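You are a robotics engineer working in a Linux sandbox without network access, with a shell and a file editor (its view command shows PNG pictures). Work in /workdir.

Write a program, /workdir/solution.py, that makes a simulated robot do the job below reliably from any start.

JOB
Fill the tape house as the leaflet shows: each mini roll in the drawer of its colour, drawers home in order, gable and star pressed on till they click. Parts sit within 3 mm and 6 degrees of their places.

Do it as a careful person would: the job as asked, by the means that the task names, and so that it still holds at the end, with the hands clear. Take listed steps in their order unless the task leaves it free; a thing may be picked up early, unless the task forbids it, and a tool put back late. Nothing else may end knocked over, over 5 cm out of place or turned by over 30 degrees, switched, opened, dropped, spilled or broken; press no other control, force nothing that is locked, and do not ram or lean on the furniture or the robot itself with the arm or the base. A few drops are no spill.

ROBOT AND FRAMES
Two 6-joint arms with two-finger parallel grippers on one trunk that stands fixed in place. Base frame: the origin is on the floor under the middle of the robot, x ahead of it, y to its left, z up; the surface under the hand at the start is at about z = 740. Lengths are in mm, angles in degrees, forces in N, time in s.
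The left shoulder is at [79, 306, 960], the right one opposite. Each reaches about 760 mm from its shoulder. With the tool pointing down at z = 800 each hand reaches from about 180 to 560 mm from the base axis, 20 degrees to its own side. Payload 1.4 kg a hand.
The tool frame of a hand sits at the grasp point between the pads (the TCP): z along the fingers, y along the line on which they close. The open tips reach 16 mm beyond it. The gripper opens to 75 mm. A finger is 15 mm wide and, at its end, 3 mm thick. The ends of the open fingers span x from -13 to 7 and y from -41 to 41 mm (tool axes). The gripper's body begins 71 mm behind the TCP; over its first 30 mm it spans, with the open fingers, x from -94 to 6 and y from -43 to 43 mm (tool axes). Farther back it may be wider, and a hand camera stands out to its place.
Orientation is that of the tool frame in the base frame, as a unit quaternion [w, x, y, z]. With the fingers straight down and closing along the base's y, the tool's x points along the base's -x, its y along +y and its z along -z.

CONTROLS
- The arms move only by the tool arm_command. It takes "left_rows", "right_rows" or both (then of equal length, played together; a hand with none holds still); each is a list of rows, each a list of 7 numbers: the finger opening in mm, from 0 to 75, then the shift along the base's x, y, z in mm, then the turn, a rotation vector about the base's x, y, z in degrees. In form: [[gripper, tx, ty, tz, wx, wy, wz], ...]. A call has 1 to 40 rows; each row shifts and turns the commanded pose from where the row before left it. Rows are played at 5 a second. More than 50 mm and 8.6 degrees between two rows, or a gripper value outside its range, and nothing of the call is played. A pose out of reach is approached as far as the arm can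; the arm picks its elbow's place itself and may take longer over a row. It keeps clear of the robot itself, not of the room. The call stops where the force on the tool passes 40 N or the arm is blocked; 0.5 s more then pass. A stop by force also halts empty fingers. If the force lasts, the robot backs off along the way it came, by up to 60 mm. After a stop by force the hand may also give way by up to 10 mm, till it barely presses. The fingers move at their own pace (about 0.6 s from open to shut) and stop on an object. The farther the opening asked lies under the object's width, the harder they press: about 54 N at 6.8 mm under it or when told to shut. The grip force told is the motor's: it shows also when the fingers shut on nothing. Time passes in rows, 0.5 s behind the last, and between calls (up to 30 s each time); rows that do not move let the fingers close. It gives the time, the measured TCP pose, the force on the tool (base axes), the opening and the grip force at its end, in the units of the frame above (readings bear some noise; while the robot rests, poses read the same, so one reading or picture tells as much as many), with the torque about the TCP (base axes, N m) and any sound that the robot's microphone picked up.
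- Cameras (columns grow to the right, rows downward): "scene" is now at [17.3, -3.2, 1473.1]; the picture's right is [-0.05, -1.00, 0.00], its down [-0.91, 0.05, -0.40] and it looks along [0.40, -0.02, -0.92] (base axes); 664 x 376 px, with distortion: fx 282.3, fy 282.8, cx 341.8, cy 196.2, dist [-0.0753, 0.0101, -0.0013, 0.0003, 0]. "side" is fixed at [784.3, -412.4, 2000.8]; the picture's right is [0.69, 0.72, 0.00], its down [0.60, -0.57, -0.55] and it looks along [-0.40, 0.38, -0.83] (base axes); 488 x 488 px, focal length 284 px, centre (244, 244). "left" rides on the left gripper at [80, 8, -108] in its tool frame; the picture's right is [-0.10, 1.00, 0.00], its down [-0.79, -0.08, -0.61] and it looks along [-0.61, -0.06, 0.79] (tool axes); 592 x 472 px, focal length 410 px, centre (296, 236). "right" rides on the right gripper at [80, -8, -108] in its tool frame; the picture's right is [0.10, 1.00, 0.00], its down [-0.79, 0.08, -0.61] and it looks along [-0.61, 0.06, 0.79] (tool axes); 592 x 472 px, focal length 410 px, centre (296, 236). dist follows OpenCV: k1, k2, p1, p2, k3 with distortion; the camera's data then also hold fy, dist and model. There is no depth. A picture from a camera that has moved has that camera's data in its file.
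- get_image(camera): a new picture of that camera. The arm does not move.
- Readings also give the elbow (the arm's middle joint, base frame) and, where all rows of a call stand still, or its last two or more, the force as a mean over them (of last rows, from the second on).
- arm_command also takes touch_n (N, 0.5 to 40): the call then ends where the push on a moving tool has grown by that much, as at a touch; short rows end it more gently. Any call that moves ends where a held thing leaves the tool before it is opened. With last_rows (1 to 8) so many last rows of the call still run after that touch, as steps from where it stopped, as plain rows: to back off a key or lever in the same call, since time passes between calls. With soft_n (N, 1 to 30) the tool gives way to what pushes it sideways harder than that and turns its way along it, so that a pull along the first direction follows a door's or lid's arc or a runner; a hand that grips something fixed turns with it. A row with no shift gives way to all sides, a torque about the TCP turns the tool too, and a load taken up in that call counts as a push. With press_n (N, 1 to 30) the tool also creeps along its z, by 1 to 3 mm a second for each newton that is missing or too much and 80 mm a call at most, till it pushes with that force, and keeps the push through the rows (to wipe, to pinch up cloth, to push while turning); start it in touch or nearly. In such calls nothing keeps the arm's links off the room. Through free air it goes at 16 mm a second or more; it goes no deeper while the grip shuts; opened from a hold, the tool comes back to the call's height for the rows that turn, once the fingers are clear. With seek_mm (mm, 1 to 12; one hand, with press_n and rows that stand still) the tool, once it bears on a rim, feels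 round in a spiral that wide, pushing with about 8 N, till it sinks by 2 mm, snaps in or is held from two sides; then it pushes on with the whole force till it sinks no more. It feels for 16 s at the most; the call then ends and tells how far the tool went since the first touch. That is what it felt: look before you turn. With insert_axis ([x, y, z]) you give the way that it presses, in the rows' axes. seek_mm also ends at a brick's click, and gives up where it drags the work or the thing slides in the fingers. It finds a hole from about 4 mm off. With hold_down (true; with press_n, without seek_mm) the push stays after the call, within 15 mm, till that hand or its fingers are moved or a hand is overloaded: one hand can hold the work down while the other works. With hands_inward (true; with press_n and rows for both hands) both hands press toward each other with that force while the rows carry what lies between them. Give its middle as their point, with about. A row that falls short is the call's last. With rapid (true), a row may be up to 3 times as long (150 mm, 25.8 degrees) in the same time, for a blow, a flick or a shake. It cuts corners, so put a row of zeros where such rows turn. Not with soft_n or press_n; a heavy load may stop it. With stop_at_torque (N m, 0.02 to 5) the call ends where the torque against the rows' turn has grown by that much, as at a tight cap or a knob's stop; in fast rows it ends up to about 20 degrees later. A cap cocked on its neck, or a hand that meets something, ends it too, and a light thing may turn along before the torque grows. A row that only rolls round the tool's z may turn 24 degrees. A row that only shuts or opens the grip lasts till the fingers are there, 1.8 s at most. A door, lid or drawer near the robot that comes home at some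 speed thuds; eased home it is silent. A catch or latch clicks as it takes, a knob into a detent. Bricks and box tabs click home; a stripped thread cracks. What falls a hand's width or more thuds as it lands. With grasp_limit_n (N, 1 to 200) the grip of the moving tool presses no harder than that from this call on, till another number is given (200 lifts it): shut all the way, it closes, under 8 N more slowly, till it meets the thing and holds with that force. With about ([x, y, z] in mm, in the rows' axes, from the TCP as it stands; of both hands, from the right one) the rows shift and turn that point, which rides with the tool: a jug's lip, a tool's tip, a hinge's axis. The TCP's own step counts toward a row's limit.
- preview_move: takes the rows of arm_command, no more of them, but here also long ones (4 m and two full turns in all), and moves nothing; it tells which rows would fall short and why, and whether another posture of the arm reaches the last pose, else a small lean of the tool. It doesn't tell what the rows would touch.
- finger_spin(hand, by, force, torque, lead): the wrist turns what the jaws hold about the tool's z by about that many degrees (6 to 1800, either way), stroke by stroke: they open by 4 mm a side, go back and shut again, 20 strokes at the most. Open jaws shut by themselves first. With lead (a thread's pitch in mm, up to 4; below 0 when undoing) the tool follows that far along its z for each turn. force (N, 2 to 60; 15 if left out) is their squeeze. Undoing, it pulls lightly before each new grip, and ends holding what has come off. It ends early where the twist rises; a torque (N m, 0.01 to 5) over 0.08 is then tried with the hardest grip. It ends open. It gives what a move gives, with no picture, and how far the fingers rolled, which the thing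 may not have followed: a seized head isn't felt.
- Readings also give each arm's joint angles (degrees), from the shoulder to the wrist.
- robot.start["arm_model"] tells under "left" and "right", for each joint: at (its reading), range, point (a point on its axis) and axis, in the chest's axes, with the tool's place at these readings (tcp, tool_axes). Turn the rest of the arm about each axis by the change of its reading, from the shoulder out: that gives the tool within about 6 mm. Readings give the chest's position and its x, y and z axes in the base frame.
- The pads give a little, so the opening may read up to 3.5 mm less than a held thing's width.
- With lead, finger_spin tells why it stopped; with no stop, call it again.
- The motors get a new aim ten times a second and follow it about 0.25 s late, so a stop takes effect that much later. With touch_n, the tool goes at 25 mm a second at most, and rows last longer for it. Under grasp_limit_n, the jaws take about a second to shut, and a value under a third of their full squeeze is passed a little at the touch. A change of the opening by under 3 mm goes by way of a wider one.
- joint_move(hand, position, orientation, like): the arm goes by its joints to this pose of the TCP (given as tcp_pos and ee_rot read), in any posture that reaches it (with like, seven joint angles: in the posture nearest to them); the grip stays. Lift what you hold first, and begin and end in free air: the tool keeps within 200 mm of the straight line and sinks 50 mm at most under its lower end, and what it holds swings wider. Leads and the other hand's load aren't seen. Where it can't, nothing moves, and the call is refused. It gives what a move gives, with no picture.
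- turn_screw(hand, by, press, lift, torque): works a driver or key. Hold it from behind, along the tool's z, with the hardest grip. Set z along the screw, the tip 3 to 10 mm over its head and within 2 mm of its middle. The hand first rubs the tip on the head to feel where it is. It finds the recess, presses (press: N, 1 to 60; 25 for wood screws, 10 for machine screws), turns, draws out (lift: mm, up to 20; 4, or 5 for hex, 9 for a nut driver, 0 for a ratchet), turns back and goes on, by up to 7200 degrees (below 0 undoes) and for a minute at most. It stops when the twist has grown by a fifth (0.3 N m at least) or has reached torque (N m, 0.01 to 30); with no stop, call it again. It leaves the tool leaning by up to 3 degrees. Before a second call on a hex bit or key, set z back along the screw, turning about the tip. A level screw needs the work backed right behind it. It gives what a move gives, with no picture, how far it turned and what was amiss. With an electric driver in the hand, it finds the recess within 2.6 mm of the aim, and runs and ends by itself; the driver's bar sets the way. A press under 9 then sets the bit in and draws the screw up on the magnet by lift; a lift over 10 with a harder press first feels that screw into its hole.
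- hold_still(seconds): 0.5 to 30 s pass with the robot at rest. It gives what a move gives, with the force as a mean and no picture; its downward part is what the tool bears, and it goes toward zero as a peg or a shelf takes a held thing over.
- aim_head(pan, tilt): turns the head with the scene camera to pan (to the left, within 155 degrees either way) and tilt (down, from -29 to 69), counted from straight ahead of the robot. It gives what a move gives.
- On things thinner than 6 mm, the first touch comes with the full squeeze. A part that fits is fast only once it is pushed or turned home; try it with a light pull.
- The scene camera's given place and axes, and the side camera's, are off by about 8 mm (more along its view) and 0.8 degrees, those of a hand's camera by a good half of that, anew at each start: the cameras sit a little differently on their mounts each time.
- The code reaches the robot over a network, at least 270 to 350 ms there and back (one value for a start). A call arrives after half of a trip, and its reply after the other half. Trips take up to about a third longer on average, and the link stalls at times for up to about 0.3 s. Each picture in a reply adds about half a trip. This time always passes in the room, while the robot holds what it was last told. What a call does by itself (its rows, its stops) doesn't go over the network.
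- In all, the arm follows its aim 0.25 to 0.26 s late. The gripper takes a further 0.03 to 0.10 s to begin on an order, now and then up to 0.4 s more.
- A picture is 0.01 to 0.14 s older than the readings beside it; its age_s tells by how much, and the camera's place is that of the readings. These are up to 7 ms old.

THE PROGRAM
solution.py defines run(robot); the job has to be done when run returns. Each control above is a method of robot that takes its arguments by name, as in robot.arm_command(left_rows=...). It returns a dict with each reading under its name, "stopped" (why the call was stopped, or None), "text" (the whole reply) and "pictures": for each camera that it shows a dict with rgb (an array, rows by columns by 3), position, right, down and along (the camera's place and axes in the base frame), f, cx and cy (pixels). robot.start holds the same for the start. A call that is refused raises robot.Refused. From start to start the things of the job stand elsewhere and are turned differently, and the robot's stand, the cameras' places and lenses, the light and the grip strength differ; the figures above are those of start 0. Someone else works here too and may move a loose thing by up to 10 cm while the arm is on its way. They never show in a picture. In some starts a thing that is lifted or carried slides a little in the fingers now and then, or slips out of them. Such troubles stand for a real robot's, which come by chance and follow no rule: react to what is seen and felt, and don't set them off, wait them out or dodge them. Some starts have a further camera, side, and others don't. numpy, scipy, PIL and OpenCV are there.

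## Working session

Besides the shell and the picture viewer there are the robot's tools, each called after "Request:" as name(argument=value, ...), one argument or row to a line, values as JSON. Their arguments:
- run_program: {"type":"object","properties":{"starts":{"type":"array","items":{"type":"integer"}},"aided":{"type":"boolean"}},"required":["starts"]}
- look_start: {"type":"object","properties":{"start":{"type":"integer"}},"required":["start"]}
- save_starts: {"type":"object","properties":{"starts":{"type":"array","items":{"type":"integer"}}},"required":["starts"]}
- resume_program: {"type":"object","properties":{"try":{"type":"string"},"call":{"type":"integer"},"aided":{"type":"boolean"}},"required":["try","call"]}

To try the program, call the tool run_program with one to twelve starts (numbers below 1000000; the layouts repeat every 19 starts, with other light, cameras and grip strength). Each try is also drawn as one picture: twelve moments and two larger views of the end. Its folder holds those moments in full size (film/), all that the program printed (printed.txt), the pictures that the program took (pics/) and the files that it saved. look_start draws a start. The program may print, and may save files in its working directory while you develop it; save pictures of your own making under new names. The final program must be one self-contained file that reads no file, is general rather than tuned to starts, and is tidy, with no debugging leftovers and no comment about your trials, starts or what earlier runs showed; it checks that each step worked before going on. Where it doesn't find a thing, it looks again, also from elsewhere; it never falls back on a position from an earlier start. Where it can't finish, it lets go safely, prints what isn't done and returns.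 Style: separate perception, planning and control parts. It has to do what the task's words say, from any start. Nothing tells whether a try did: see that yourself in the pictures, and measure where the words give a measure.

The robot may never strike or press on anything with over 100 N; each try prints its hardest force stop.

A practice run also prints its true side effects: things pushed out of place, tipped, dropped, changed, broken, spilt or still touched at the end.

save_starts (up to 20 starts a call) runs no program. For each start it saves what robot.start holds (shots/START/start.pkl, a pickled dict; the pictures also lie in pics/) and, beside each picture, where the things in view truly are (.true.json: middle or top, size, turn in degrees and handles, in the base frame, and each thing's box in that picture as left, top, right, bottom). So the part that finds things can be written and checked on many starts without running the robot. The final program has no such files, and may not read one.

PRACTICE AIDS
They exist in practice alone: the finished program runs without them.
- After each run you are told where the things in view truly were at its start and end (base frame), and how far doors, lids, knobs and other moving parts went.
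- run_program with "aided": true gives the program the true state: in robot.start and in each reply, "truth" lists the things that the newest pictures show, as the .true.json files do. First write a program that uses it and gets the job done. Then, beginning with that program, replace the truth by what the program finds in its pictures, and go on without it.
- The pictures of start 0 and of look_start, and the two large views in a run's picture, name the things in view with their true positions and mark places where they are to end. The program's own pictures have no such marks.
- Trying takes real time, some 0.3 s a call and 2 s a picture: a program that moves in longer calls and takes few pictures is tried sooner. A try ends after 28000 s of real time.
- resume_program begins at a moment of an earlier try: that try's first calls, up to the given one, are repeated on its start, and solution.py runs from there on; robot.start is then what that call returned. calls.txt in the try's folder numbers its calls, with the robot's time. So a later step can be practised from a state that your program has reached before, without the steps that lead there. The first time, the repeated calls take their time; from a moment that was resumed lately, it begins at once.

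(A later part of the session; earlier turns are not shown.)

View /workdir/v/a.png

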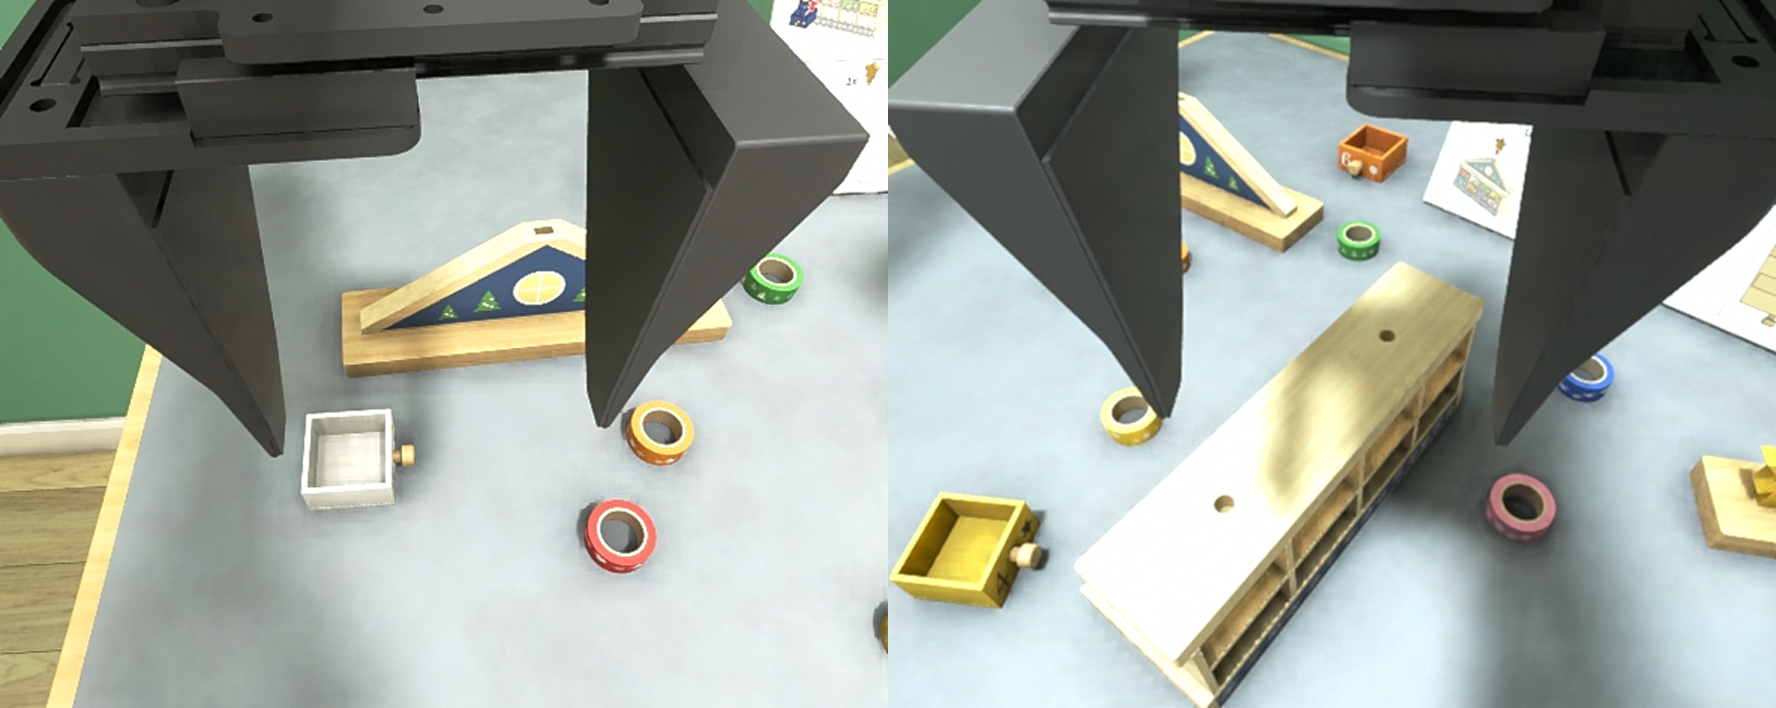

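```bash
cd /workdir/dev; mkdir -p old; cp src/10_geometry.py old/10_geometry_v0.py; sed -i "s#dev/src/10_geometry.py#dev/old/10_geometry_v0.py#" lib0.py mkx.sh
cat > src/10_geometry.py <<'EOF'
# =============================================================================
# Geometry. Poses are 4 x 4 matrices (or stacks of them), in mm and degrees.
# =============================================================================

def pose(position=(0, 0, 0), rotation=None):
    matrix = np.eye(4)
    matrix[:3, 3] = position
    if rotation is not None:
        matrix[:3, :3] = rotation
    return matrix


def identities(shape):
    matrix = np.zeros((*shape, 4, 4))
    matrix[...] = np.eye(4)
    return matrix


def shift(x=0.0, y=0.0, z=0.0):
    matrix = identities(np.broadcast(x, y, z).shape)
    matrix[..., 0, 3], matrix[..., 1, 3], matrix[..., 2, 3] = x, y, z
    return matrix


def turn(axis, angle):
    """A turn about the axis "x", "y" or "z"."""
    i, j = {"x": (1, 2), "y": (2, 0), "z": (0, 1)}[axis]
    angle = np.radians(angle)
    matrix = identities(angle.shape)
    matrix[..., i, i] = matrix[..., j, j] = np.cos(angle)
    matrix[..., j, i] = np.sin(angle)
    matrix[..., i, j] = -matrix[..., j, i]
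    return matrix


def upright(x, y, z, yaw):
    return shift(x, y, z) @ turn("z", yaw)


def yaw_of(matrix):
    return np.degrees(np.arctan2(matrix[..., 1, 0] - matrix[..., 0, 1], matrix[..., 0, 0] + matrix[..., 1, 1]))


def lean_of(matrix):
    return np.degrees(np.arccos(matrix[..., 2, 2].clip(-1, 1)))


def levelled(matrix):
    return upright(*matrix[:3, 3], yaw_of(matrix))


def wrap(angle, period=360.0):
    return (angle + period / 2) % period - period / 2


def inverse(matrix):
    result = identities(matrix.shape[:-2])
    result[..., :3, :3] = matrix[..., :3, :3].swapaxes(-1, -2)
    result[..., :3, 3:] = -result[..., :3, :3] @ matrix[..., :3, 3:]
    return result


def carry(matrix, points):
    """Points moved by a pose, or by each pose of a stack."""
    moved = np.asarray(points, float) @ matrix[..., :3, :3].swapaxes(-1, -2)
    return moved + (matrix[:3, 3] if matrix.ndim == 2 else matrix[..., None, :3, 3])


def from_step(step):
    """The pose of a shift (three numbers) and a rotation vector (three more)."""
    return pose(step[:3], cv2.Rodrigues(np.radians(np.asarray(step[3:], float)))[0])


def turn_vector(rotation):
    return Rotation.from_matrix(rotation).as_rotvec(degrees=True)


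def to_step(matrix):
    return np.r_[matrix[:3, 3], turn_vector(matrix[:3, :3])]


def step_map(matrix):
    """Restates small steps made in the frame of a pose as steps in the frame around it."""
    rotation = matrix[:3, :3]
    result = np.zeros((6, 6))
    result[:3, :3] = result[3:, 3:] = rotation
    result[:3, 3:] = np.radians(np.cross(matrix[:3, 3], rotation.T).T)
    return result


def between(start, end, count):
    """Poses on the straight way from start to end, both included."""
    shares = np.linspace(0, 1, count + 1)[:, None]
    poses = identities([count + 1])
    swing = turn_vector(end[:3, :3] @ start[:3, :3].T)
    poses[:, :3, :3] = Rotation.from_rotvec(shares * swing, degrees=True).as_matrix() @ start[:3, :3]
    poses[:, :3, 3] = start[:3, 3] + shares * (end[:3, 3] - start[:3, 3])
    return poses


def gap(a, b):
    """Level distance between the origins of poses."""
    return np.linalg.norm(a[..., :2, 3] - b[..., :2, 3], axis=-1)


def grid(*axes):
    """One flat array for each axis; together they run through all combinations."""
    return [values.ravel() for values in np.meshgrid(*axes, indexing="ij")]


def box(x, y, z):
    return np.array(grid(x, y, z), float).T


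def prism(outline, axis, ends):
    """The corners of a convex outline drawn out along an axis (0, 1 or 2)."""
    return np.vstack([np.insert(np.array(outline, float), axis, end, axis=1) for end in ends])


def circle(radius, count, centre=(0, 0)):
    angles = np.arange(count) * 2 * np.pi / count
    return np.c_[np.cos(angles), np.sin(angles)] * radius + centre


def stroke(start, end, spacing):
    """Evenly spaced points on a straight line, with its direction."""
    start, span = np.array(start, float), np.subtract(end, start)
    length = np.linalg.norm(span)
    count = max(1, round(length / spacing))
    return start + np.outer((np.arange(count) + 0.5) / count, span), np.tile(span / length, (count, 1))


def outline_strokes(outline, axis, level, spacing):
    corners = prism(outline, axis, [level])
    return [stroke(a, b, spacing) for a, b in zip(corners, np.roll(corners, 1, axis=0))]


def ring_stroke(radius, centre, axis, level, count):
    return (prism(circle(radius, count, centre), axis, [level]),
            prism(circle(1, count)[:, ::-1] * (-1, 1), axis, [0]))


def oblong(first, second):
    """The outline of a rectangle, given its extent along two axes."""
    return [(first[0], second[0]), (first[1], second[0]), (first[1], second[1]), (first[0], second[1])]


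class Solids:
    """A union of convex solids, each given by its corners."""

    def __init__(self, corners):
        self.corners = corners
        self.hulls = [ConvexHull(c) for c in corners]
        self.faces = [h.equations[np.unique(h.equations.round(3) + 0.0, axis=0, return_index=True)[1]]
                      for h in self.hulls]
        most = max(len(f) for f in self.faces)
        self.planes = np.array([np.vstack([f] + [f[:1]] * (most - len(f))) for f in self.faces])
        every = np.vstack(corners)
        self.bounds = np.array([every.min(axis=0), every.max(axis=0)])
        self.centre = self.bounds.mean(axis=0)
        self.radius = np.linalg.norm(every - self.centre, axis=1).max()

    def heights(self, points):
        flat = self.planes.reshape(-1, 4)
        return (flat[:, :3] @ points.T + flat[:, 3:]).reshape(*self.planes.shape[:2], len(points))

    def distance(self, points):
        """A lower bound of each point's distance; below zero inside."""
        return self.heights(points).max(axis=1).min(axis=0)

    def hides(self, points, eye, skin=0.15):
        """Whether the line of sight from each point to the eye passes through a solid."""
        start = self.heights(points) + skin
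        slope = self.heights(eye[None]) + skin - start
        slope[np.abs(slope) < 1e-9] = 1e-9
        crossing = -start / slope
        enter = np.where(slope < 0, crossing, 0.0).max(axis=1).clip(0.0)
        leave = np.where(slope > 0, crossing, 1.0).min(axis=1).clip(None, 1.0)
        return (enter < leave).any(axis=0)

    def creases(self, spacing):
        """Points on the true edges of the union, with the edges' directions."""
        points, directions = [], []
        around = circle(0.25, 24) @ turn("z", 4.0)[:2, :2]
        for corners, faces in zip(self.corners, self.faces):
            on = np.abs(corners @ faces[:, :3].T + faces[:, 3]) < 0.01
            for i, j in itertools.combinations(range(len(corners)), 2):
                shared = faces[on[i] & on[j], :3]
                if len(shared) != 2 or shared[0] @ shared[1] > 0.9:
                    continue
                spots, along = stroke(corners[i], corners[j], spacing)
                ring = around @ np.array([shared[0], np.cross(along[0], shared[0])])
                filled = self.distance((spots[:, None] + ring).reshape(-1, 3)) < 0
                filled = filled.reshape(len(spots), -1).mean(axis=1)
                keep = (np.abs(filled - 0.5) > 0.06) & (filled < 0.94)
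                points.append(spots[keep])
                directions.append(along[keep])
        points, directions = np.vstack(points), np.vstack(directions)
        single = np.unique(points.round(1), axis=0, return_index=True)[1]
        return points[single], directions[single]

    def surface(self, spacing):
        """All corners, and points spread over the faces about that far apart."""
        points = []
        for corners, hull in zip(self.corners, self.hulls):
            for a, b, c in corners[hull.simplices]:
                steps = int(2 * np.linalg.norm([a - b, b - c, c - a], axis=1).max() / spacing) + 2
                u, v = grid(np.linspace(0, 1, steps), np.linspace(0, 1, steps))
                inside = u + v < 1.001
                points.append(a + np.outer(u[inside], b - a) + np.outer(v[inside], c - a))
        points = np.vstack(points)
        points = points[self.distance(points) > -0.1]
        single = np.unique((points / spacing).round(), axis=0, return_index=True)[1]
        return np.vstack([points[single], *self.corners])


class Shape:
    """A rigid thing: solids that hide, lines that show, its bulk, and spots that bear its colour."""

    def __init__(self, solids, spacing=None, rounded=(), lines=(), bulk=None, paint=None):
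        self.solids = Solids([*solids, *rounded])
        lines = [*lines, *([Solids(solids).creases(spacing)] if spacing else [])]
        self.points, self.directions = (np.vstack(part) for part in zip(*lines))
        self.bulk = Solids(bulk) if bulk else self.solids
        self.skin = self.bulk.surface(max(7.0, self.bulk.radius / 9))
        self.paint = paint
EOF
cat > src/30_kinematics.py <<'EOF'
# =============================================================================
# Kinematics: the arm as drawn, and as it truly stands
# =============================================================================

JOINT_LOW = np.array([-148.0, -88.0, 17.0, -88.0, 2.0, -118.0])
JOINT_HIGH = np.array([173.0, 118.0, 175.0, 88.0, 178.0, 118.0])
UPPER_ARM, FOREARM, WRIST_LINK = 264.0, np.array([-60.0, 245.0]), 74.0
FLANGE_TO_TOOL = shift(44.0, 0.0, 166.3)
LINK_MASSES = ((1.47, (0, 0, 130)), (0.98, (-50, 0, 125)), (0.47, (-35, 0, 55)), (0.4, (0, 0, 10)),
               (0.55, (0, 0, 75)))
FINGERS_DOWN = turn("y", 180.0)


def pointing(yaw, tilt, roll=0.0):
    """The tool pointing down, tilted toward the direction yaw and rolled about its own z."""
    return turn("z", yaw) @ turn("y", np.negative(tilt)) @ turn("z", roll) @ FINGERS_DOWN


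class Chain:
    """One arm's links. Side is +1 for the left arm and -1 for the right, its mirror image."""

    def __init__(self, side, chest):
        self.side = side
        self.shoulder = np.add(chest, (60.0, 300.0 * side, 0.0))
        mirror = np.diag([1.0, side, 1.0, 1.0])
        self.mount = mirror @ from_step([79.7, 7.8, -107.9, -28.44, -31.38, 91.77]) @ np.diag([side, 1.0, 1.0, 1.0])

    def frames(self, joints):
        """The frames of the six joints and of the tool."""
        q = np.moveaxis(joints, -1, 0)
        links = (pose(self.shoulder) @ turn("z", -self.side * q[0]),
                 shift(20.0) @ turn("y", q[1]),
                 shift(z=UPPER_ARM) @ turn("y", q[2]),
                 shift(FOREARM[0], 0.0, FOREARM[1]) @ turn("y", q[3]),
                 shift(z=WRIST_LINK) @ turn("x", self.side * (90 - q[4])),
                 turn("z", -self.side * q[5]),
                 FLANGE_TO_TOOL)
        return list(itertools.accumulate(links, np.matmul))

    def tool(self, joints):
        return self.frames(joints)[-1]

    def axes(self, frames):
        """The directions about which the joints' angles grow."""
        signs = (-self.side, 1, 1, 1, -self.side, -self.side)
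        return [sign * frame[..., :3, k] for frame, sign, k in zip(frames, signs, (2, 1, 1, 1, 0, 2))]

    def twists(self, frames):
        """The step about the origin that a degree of each joint gives, as six columns."""
        axes = np.array(self.axes(frames))
        return np.c_[np.radians(np.cross([frame[:3, 3] for frame in frames[:6]], axes)), axes].T

    def loads(self, joints):
        """The torque (N m) that the arm's own weight puts on each joint."""
        frames = self.frames(joints)
        axes = self.axes(frames)
        loads, moment, mass = np.zeros(np.shape(joints)), 0.0, 0.0
        for k in range(5, 0, -1):
            link_mass, centre = LINK_MASSES[k - 1]
            mass += link_mass
            moment = moment + link_mass * (frames[k] @ (*centre, 1.0))[..., :3]
            lever = moment - mass * frames[k][..., :3, 3]
            loads[..., k] = 9.81e-3 * (lever[..., 0] * axes[k][..., 1] - lever[..., 1] * axes[k][..., 0])
        return loads

    def solve(self, tool):
        """The joint angles for tool poses; not a number where the arm is too short."""
        wrist = (tool @ inverse(FLANGE_TO_TOOL))[..., :3, 3] - self.shoulder
        azimuth = np.degrees(np.arctan2(wrist[..., 1], wrist[..., 0]))
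        hand = turn("z", -azimuth) @ tool @ FINGERS_DOWN
        pitch = np.arctan2(hand[..., 0, 2], hand[..., 2, 2])
        sway = np.degrees(np.arcsin(-hand[..., 1, 2].clip(-1, 1)))
        roll = np.degrees(np.arctan2(hand[..., 1, 0], hand[..., 1, 1]))
        out = np.hypot(wrist[..., 0], wrist[..., 1]) - 20.0 + WRIST_LINK * np.sin(pitch)
        up = wrist[..., 2] + WRIST_LINK * np.cos(pitch)
        forearm = np.linalg.norm(FOREARM)
        cosine = (out ** 2 + up ** 2 - UPPER_ARM ** 2 - forearm ** 2) / (2 * UPPER_ARM * forearm)
        bend = np.arccos(np.where(np.abs(cosine) <= 1, cosine, np.nan))
        lift = np.arctan2(out, up) - np.arctan2(forearm * np.sin(bend), UPPER_ARM + forearm * np.cos(bend))
        elbow = bend - np.arctan2(*FOREARM)
        return np.stack([-self.side * azimuth, np.degrees(lift), np.degrees(elbow),
                         np.degrees(pitch - lift - elbow) + 180, 90 + self.side * sway, self.side * roll], axis=-1)

    def sharpen(self, joints, position):
        """Coarsely read joint angles, corrected by the finer reading of the tool's position."""
        frames = self.frames(joints)
        rates = (step_map(pose(-frames[-1][:3, 3])) @ self.twists(frames))[:3]
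        miss = position - frames[-1][:3, 3]
        return joints + rates.T @ np.linalg.solve(rates @ rates.T + 2.0 * np.eye(3), miss)


def slack(joints):
    """How many degrees are left to the nearest joint limit."""
    return np.nan_to_num(np.minimum(joints - JOINT_LOW, JOINT_HIGH - joints).min(axis=-1), nan=-90.0)


class ArmModel:
    """Where a hand truly is, given its motors' readings and the faults estimated so far."""

    OFFSETS, FLEX, BASE, MOUNT, WANDER = (slice(k, k + 6) for k in range(0, 30, 6))
    EXPECTED = np.r_[np.zeros(6), 0, 0.05, 0.2, 0.35, 0.8, 0, 0, 0, 0, 0, -0.8, 0, np.zeros(12)]
    WANDER_SPREAD = np.array([0.5, 0.5, 0.5, 0.08, 0.08, 0.08])
    SPREAD = np.r_[1.5, 1.5, 2, 3, 2, 2.5, 0.01, 0.05, 0.15, 0.4, 0.6, 0.01, 10, 10, 10, 0.4, 0.8, 0.1,
                   2.5, 2.5, 5, 0.5, 0.5, 0.5, WANDER_SPREAD]
    BACKLASH = np.array([0.14, 0.04, 0.02, 0.02, 0.06, 0.05])

    def __init__(self, name, chest, estimate):
        self.name = name
        self.chain = Chain(1 if name == "left" else -1, chest)
        self.estimate = estimate
        self.slot = estimate.add(self.EXPECTED, self.SPREAD)
        self.joints = None
        self.heading = np.zeros(6)
        self.travelled = 0.0
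        self.opening = MAX_OPENING

    def read(self, joints, opening):
        if self.joints is not None:
            self.heading = (self.heading + (joints - self.joints) / self.BACKLASH).clip(-1, 1)
            self.travelled += np.linalg.norm(joints - self.joints)
        self.joints, self.opening = joints, max(0.0, opening)

    @property
    def faults(self):
        return self.estimate.mean[self.slot]

    @property
    def base(self):
        return pose(self.chain.shoulder) @ from_step(self.faults[self.BASE]) @ pose(-self.chain.shoulder)

    def bending(self, joints):
        return self.faults[self.OFFSETS] + self.faults[self.FLEX] * self.chain.loads(joints)

    def frames(self, joints, heading=0.0):
        base = self.base
        frames = [base @ f for f in self.chain.frames(joints + self.bending(joints) - self.BACKLASH * heading)]
        frames[-1] = frames[-1] @ from_step(self.faults[self.WANDER])
        return frames

    def solve(self, tool):
        """The readings at which the tool truly has these poses, backlash aside."""
        true = self.chain.solve(inverse(self.base) @ tool @ inverse(from_step(self.faults[self.WANDER])))
        return true - self.bending(true - self.bending(true))

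    @property
    def pose(self):
        return self.frames(self.joints, self.heading)[-1]

    @property
    def mount(self):
        return self.chain.mount @ from_step(self.faults[self.MOUNT])

    @property
    def camera(self):
        return self.pose @ self.mount

    def camera_rates(self):
        """The camera's step about the origin for a unit of each fault."""
        frames = self.frames(self.joints, self.heading)
        twists = self.chain.twists(frames)
        return np.hstack([twists, twists * self.chain.loads(self.joints), step_map(pose(self.chain.shoulder)),
                          step_map(frames[-1] @ self.mount), step_map(frames[-1])])

    def forget_wander(self):
        """What the model leaves unexplained fades as the arm moves on."""
        kept = 0.9 * math.exp(-self.travelled / 40)
        self.estimate.fade(self.slot[self.WANDER], kept, self.WANDER_SPREAD * math.sqrt(1 - kept ** 2))
        self.travelled = 0.0
EOF
cd ..; python3 - <<'EOF'
exec(open('dev/lib0.py').read())
ims=[]
for run in ['runs/004_start0','runs/004_start3','runs/005_start2']:
    P=load(run);R=pickle.load(open(run+'/cam.pkl','rb'))
    sc=[((p.rgb.min(2)>215).mean() if r and r[2]>.4 and p.w<1 else 0) for p,r in zip(P,R)]
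    for i in np.argsort(sc)[::-1][:2]:
        print(run,i);im=P[i].rgb[::-1,::-1,::-1].copy();ims.append(im)
tile(ims,3)
EOF
```

```text
runs/004_start0 15
runs/004_start0 14
runs/004_start3 13
runs/004_start3 4
runs/005_start2 30
runs/005_start2 32
```

View /workdir/v/a.png

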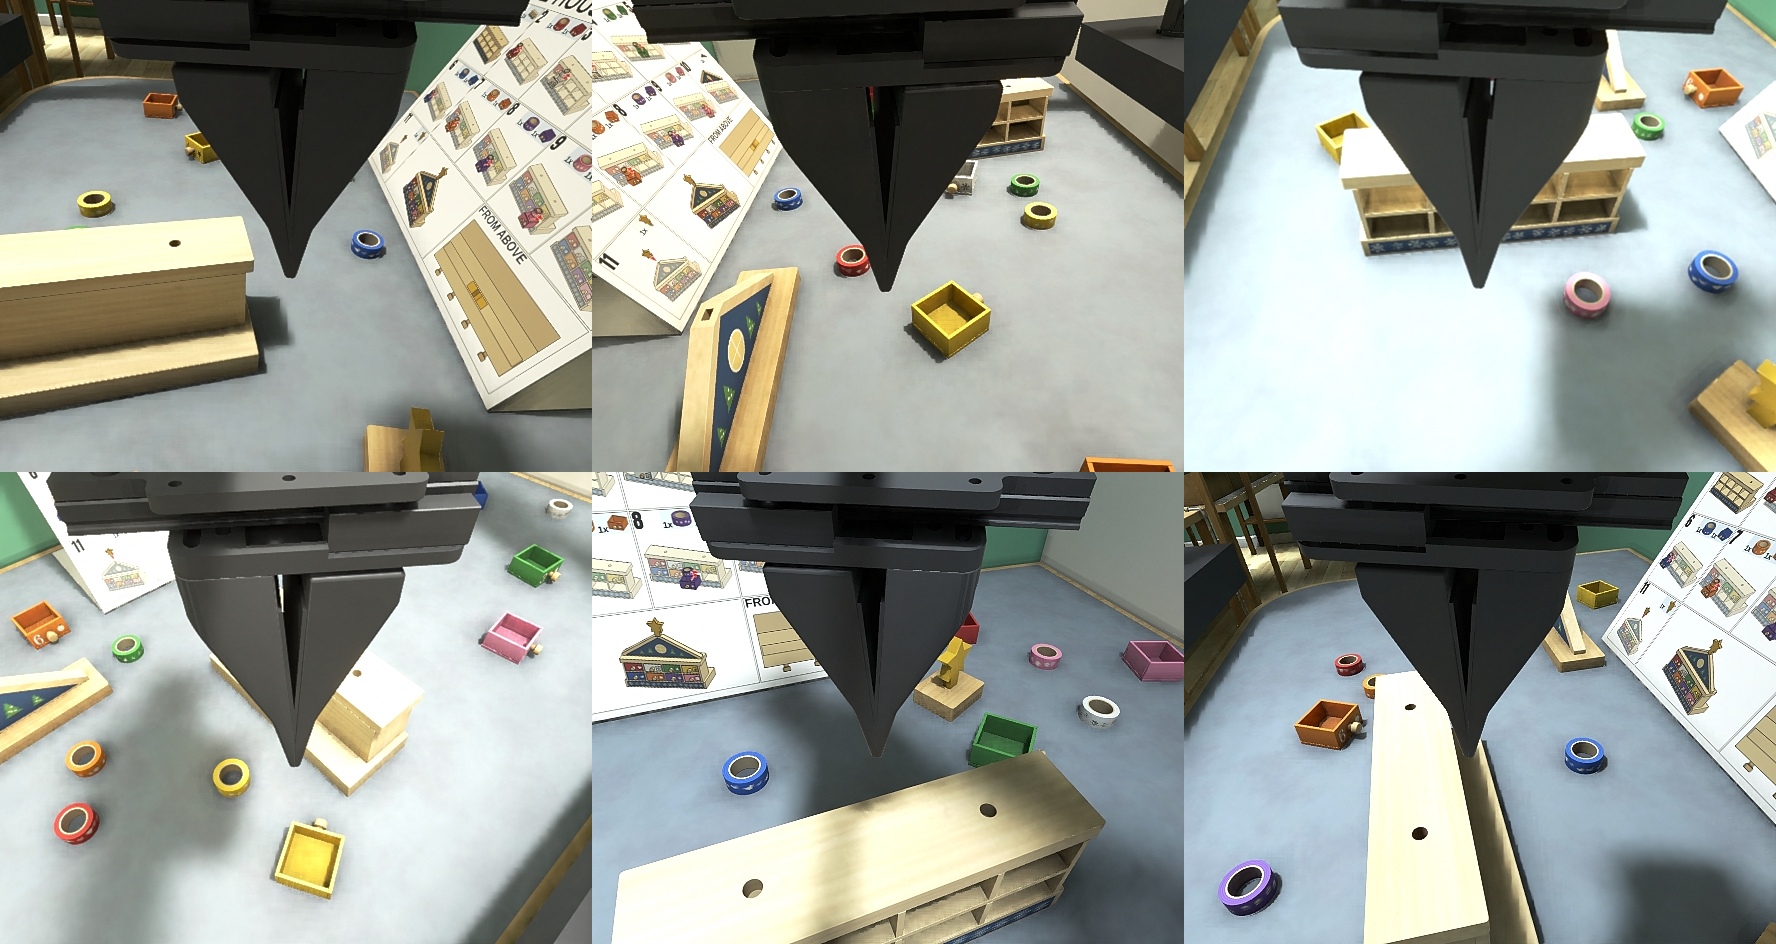

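```bash
cd /workdir; python3 - <<'EOF'
exec(open('dev/lib0.py').read())
def ray(run,i,u,v):
    P=load(run)[i];C=pickle.load(open(run+'/cam.pkl','rb'))[i][0]
    d=C[:3,:3]@np.r_[(np.array([591-u,471-v])-P.centre)/P.f,1];return C[:3,3],d
def hit(run,i,u,v,ax=2,val=740):
    o,d=ray(run,i,u,v);return o+d*(val-o[ax])/d[ax]
r='runs/004_start0'
a=hit(r,14,90,333);b=hit(r,15,490,408);print(a,b,np.linalg.norm(a-b),hit(r,15,370,160),hit(r,14,0,337),hit(r,15,591,415))
print(hit(r,15,591,338,1,b[1]),hit(r,14,0,279,1,a[1]),hit(r,15,484,0,1,a[1]))
print(hit('runs/004_start3',4,103,611-472),hit('runs/004_start3',13,1720-1184,133),hit('runs/005_start2',32,1602-1184,636-472))
EOF
python3 dev/mont.py 4 0.75 0 shots/{0,2,11}/pics/000_scene.png shots/{0,13,1,5,9}/pics/000_side.png 2>&1 | tail -1; ls shots/*/pics/000_side.png | wc -l
```

```text
[733.2 141.8 740. ] [ 716.9 -269.8  740. ] 411.920421723062 [733.9 143.4 740. ] [821.5 139.3 740. ] [ 798.3 -282.3  740. ]
[ 757.1 -269.8  824.4] [780.4 141.8 814.8] [837.  141.8 969.5]
[743.8 109.5 740. ] [736.2 106.7 740. ] [711.7 154.9 740. ]
19
```

```bash
cd /workdir; python3 dev/mont.py 4 0.9 0 shots/{2,11}/pics/000_scene.png $(ls shots/{1,3,4,5,6,7}/pics/000_scene.png)
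```

```text
(no output)
```

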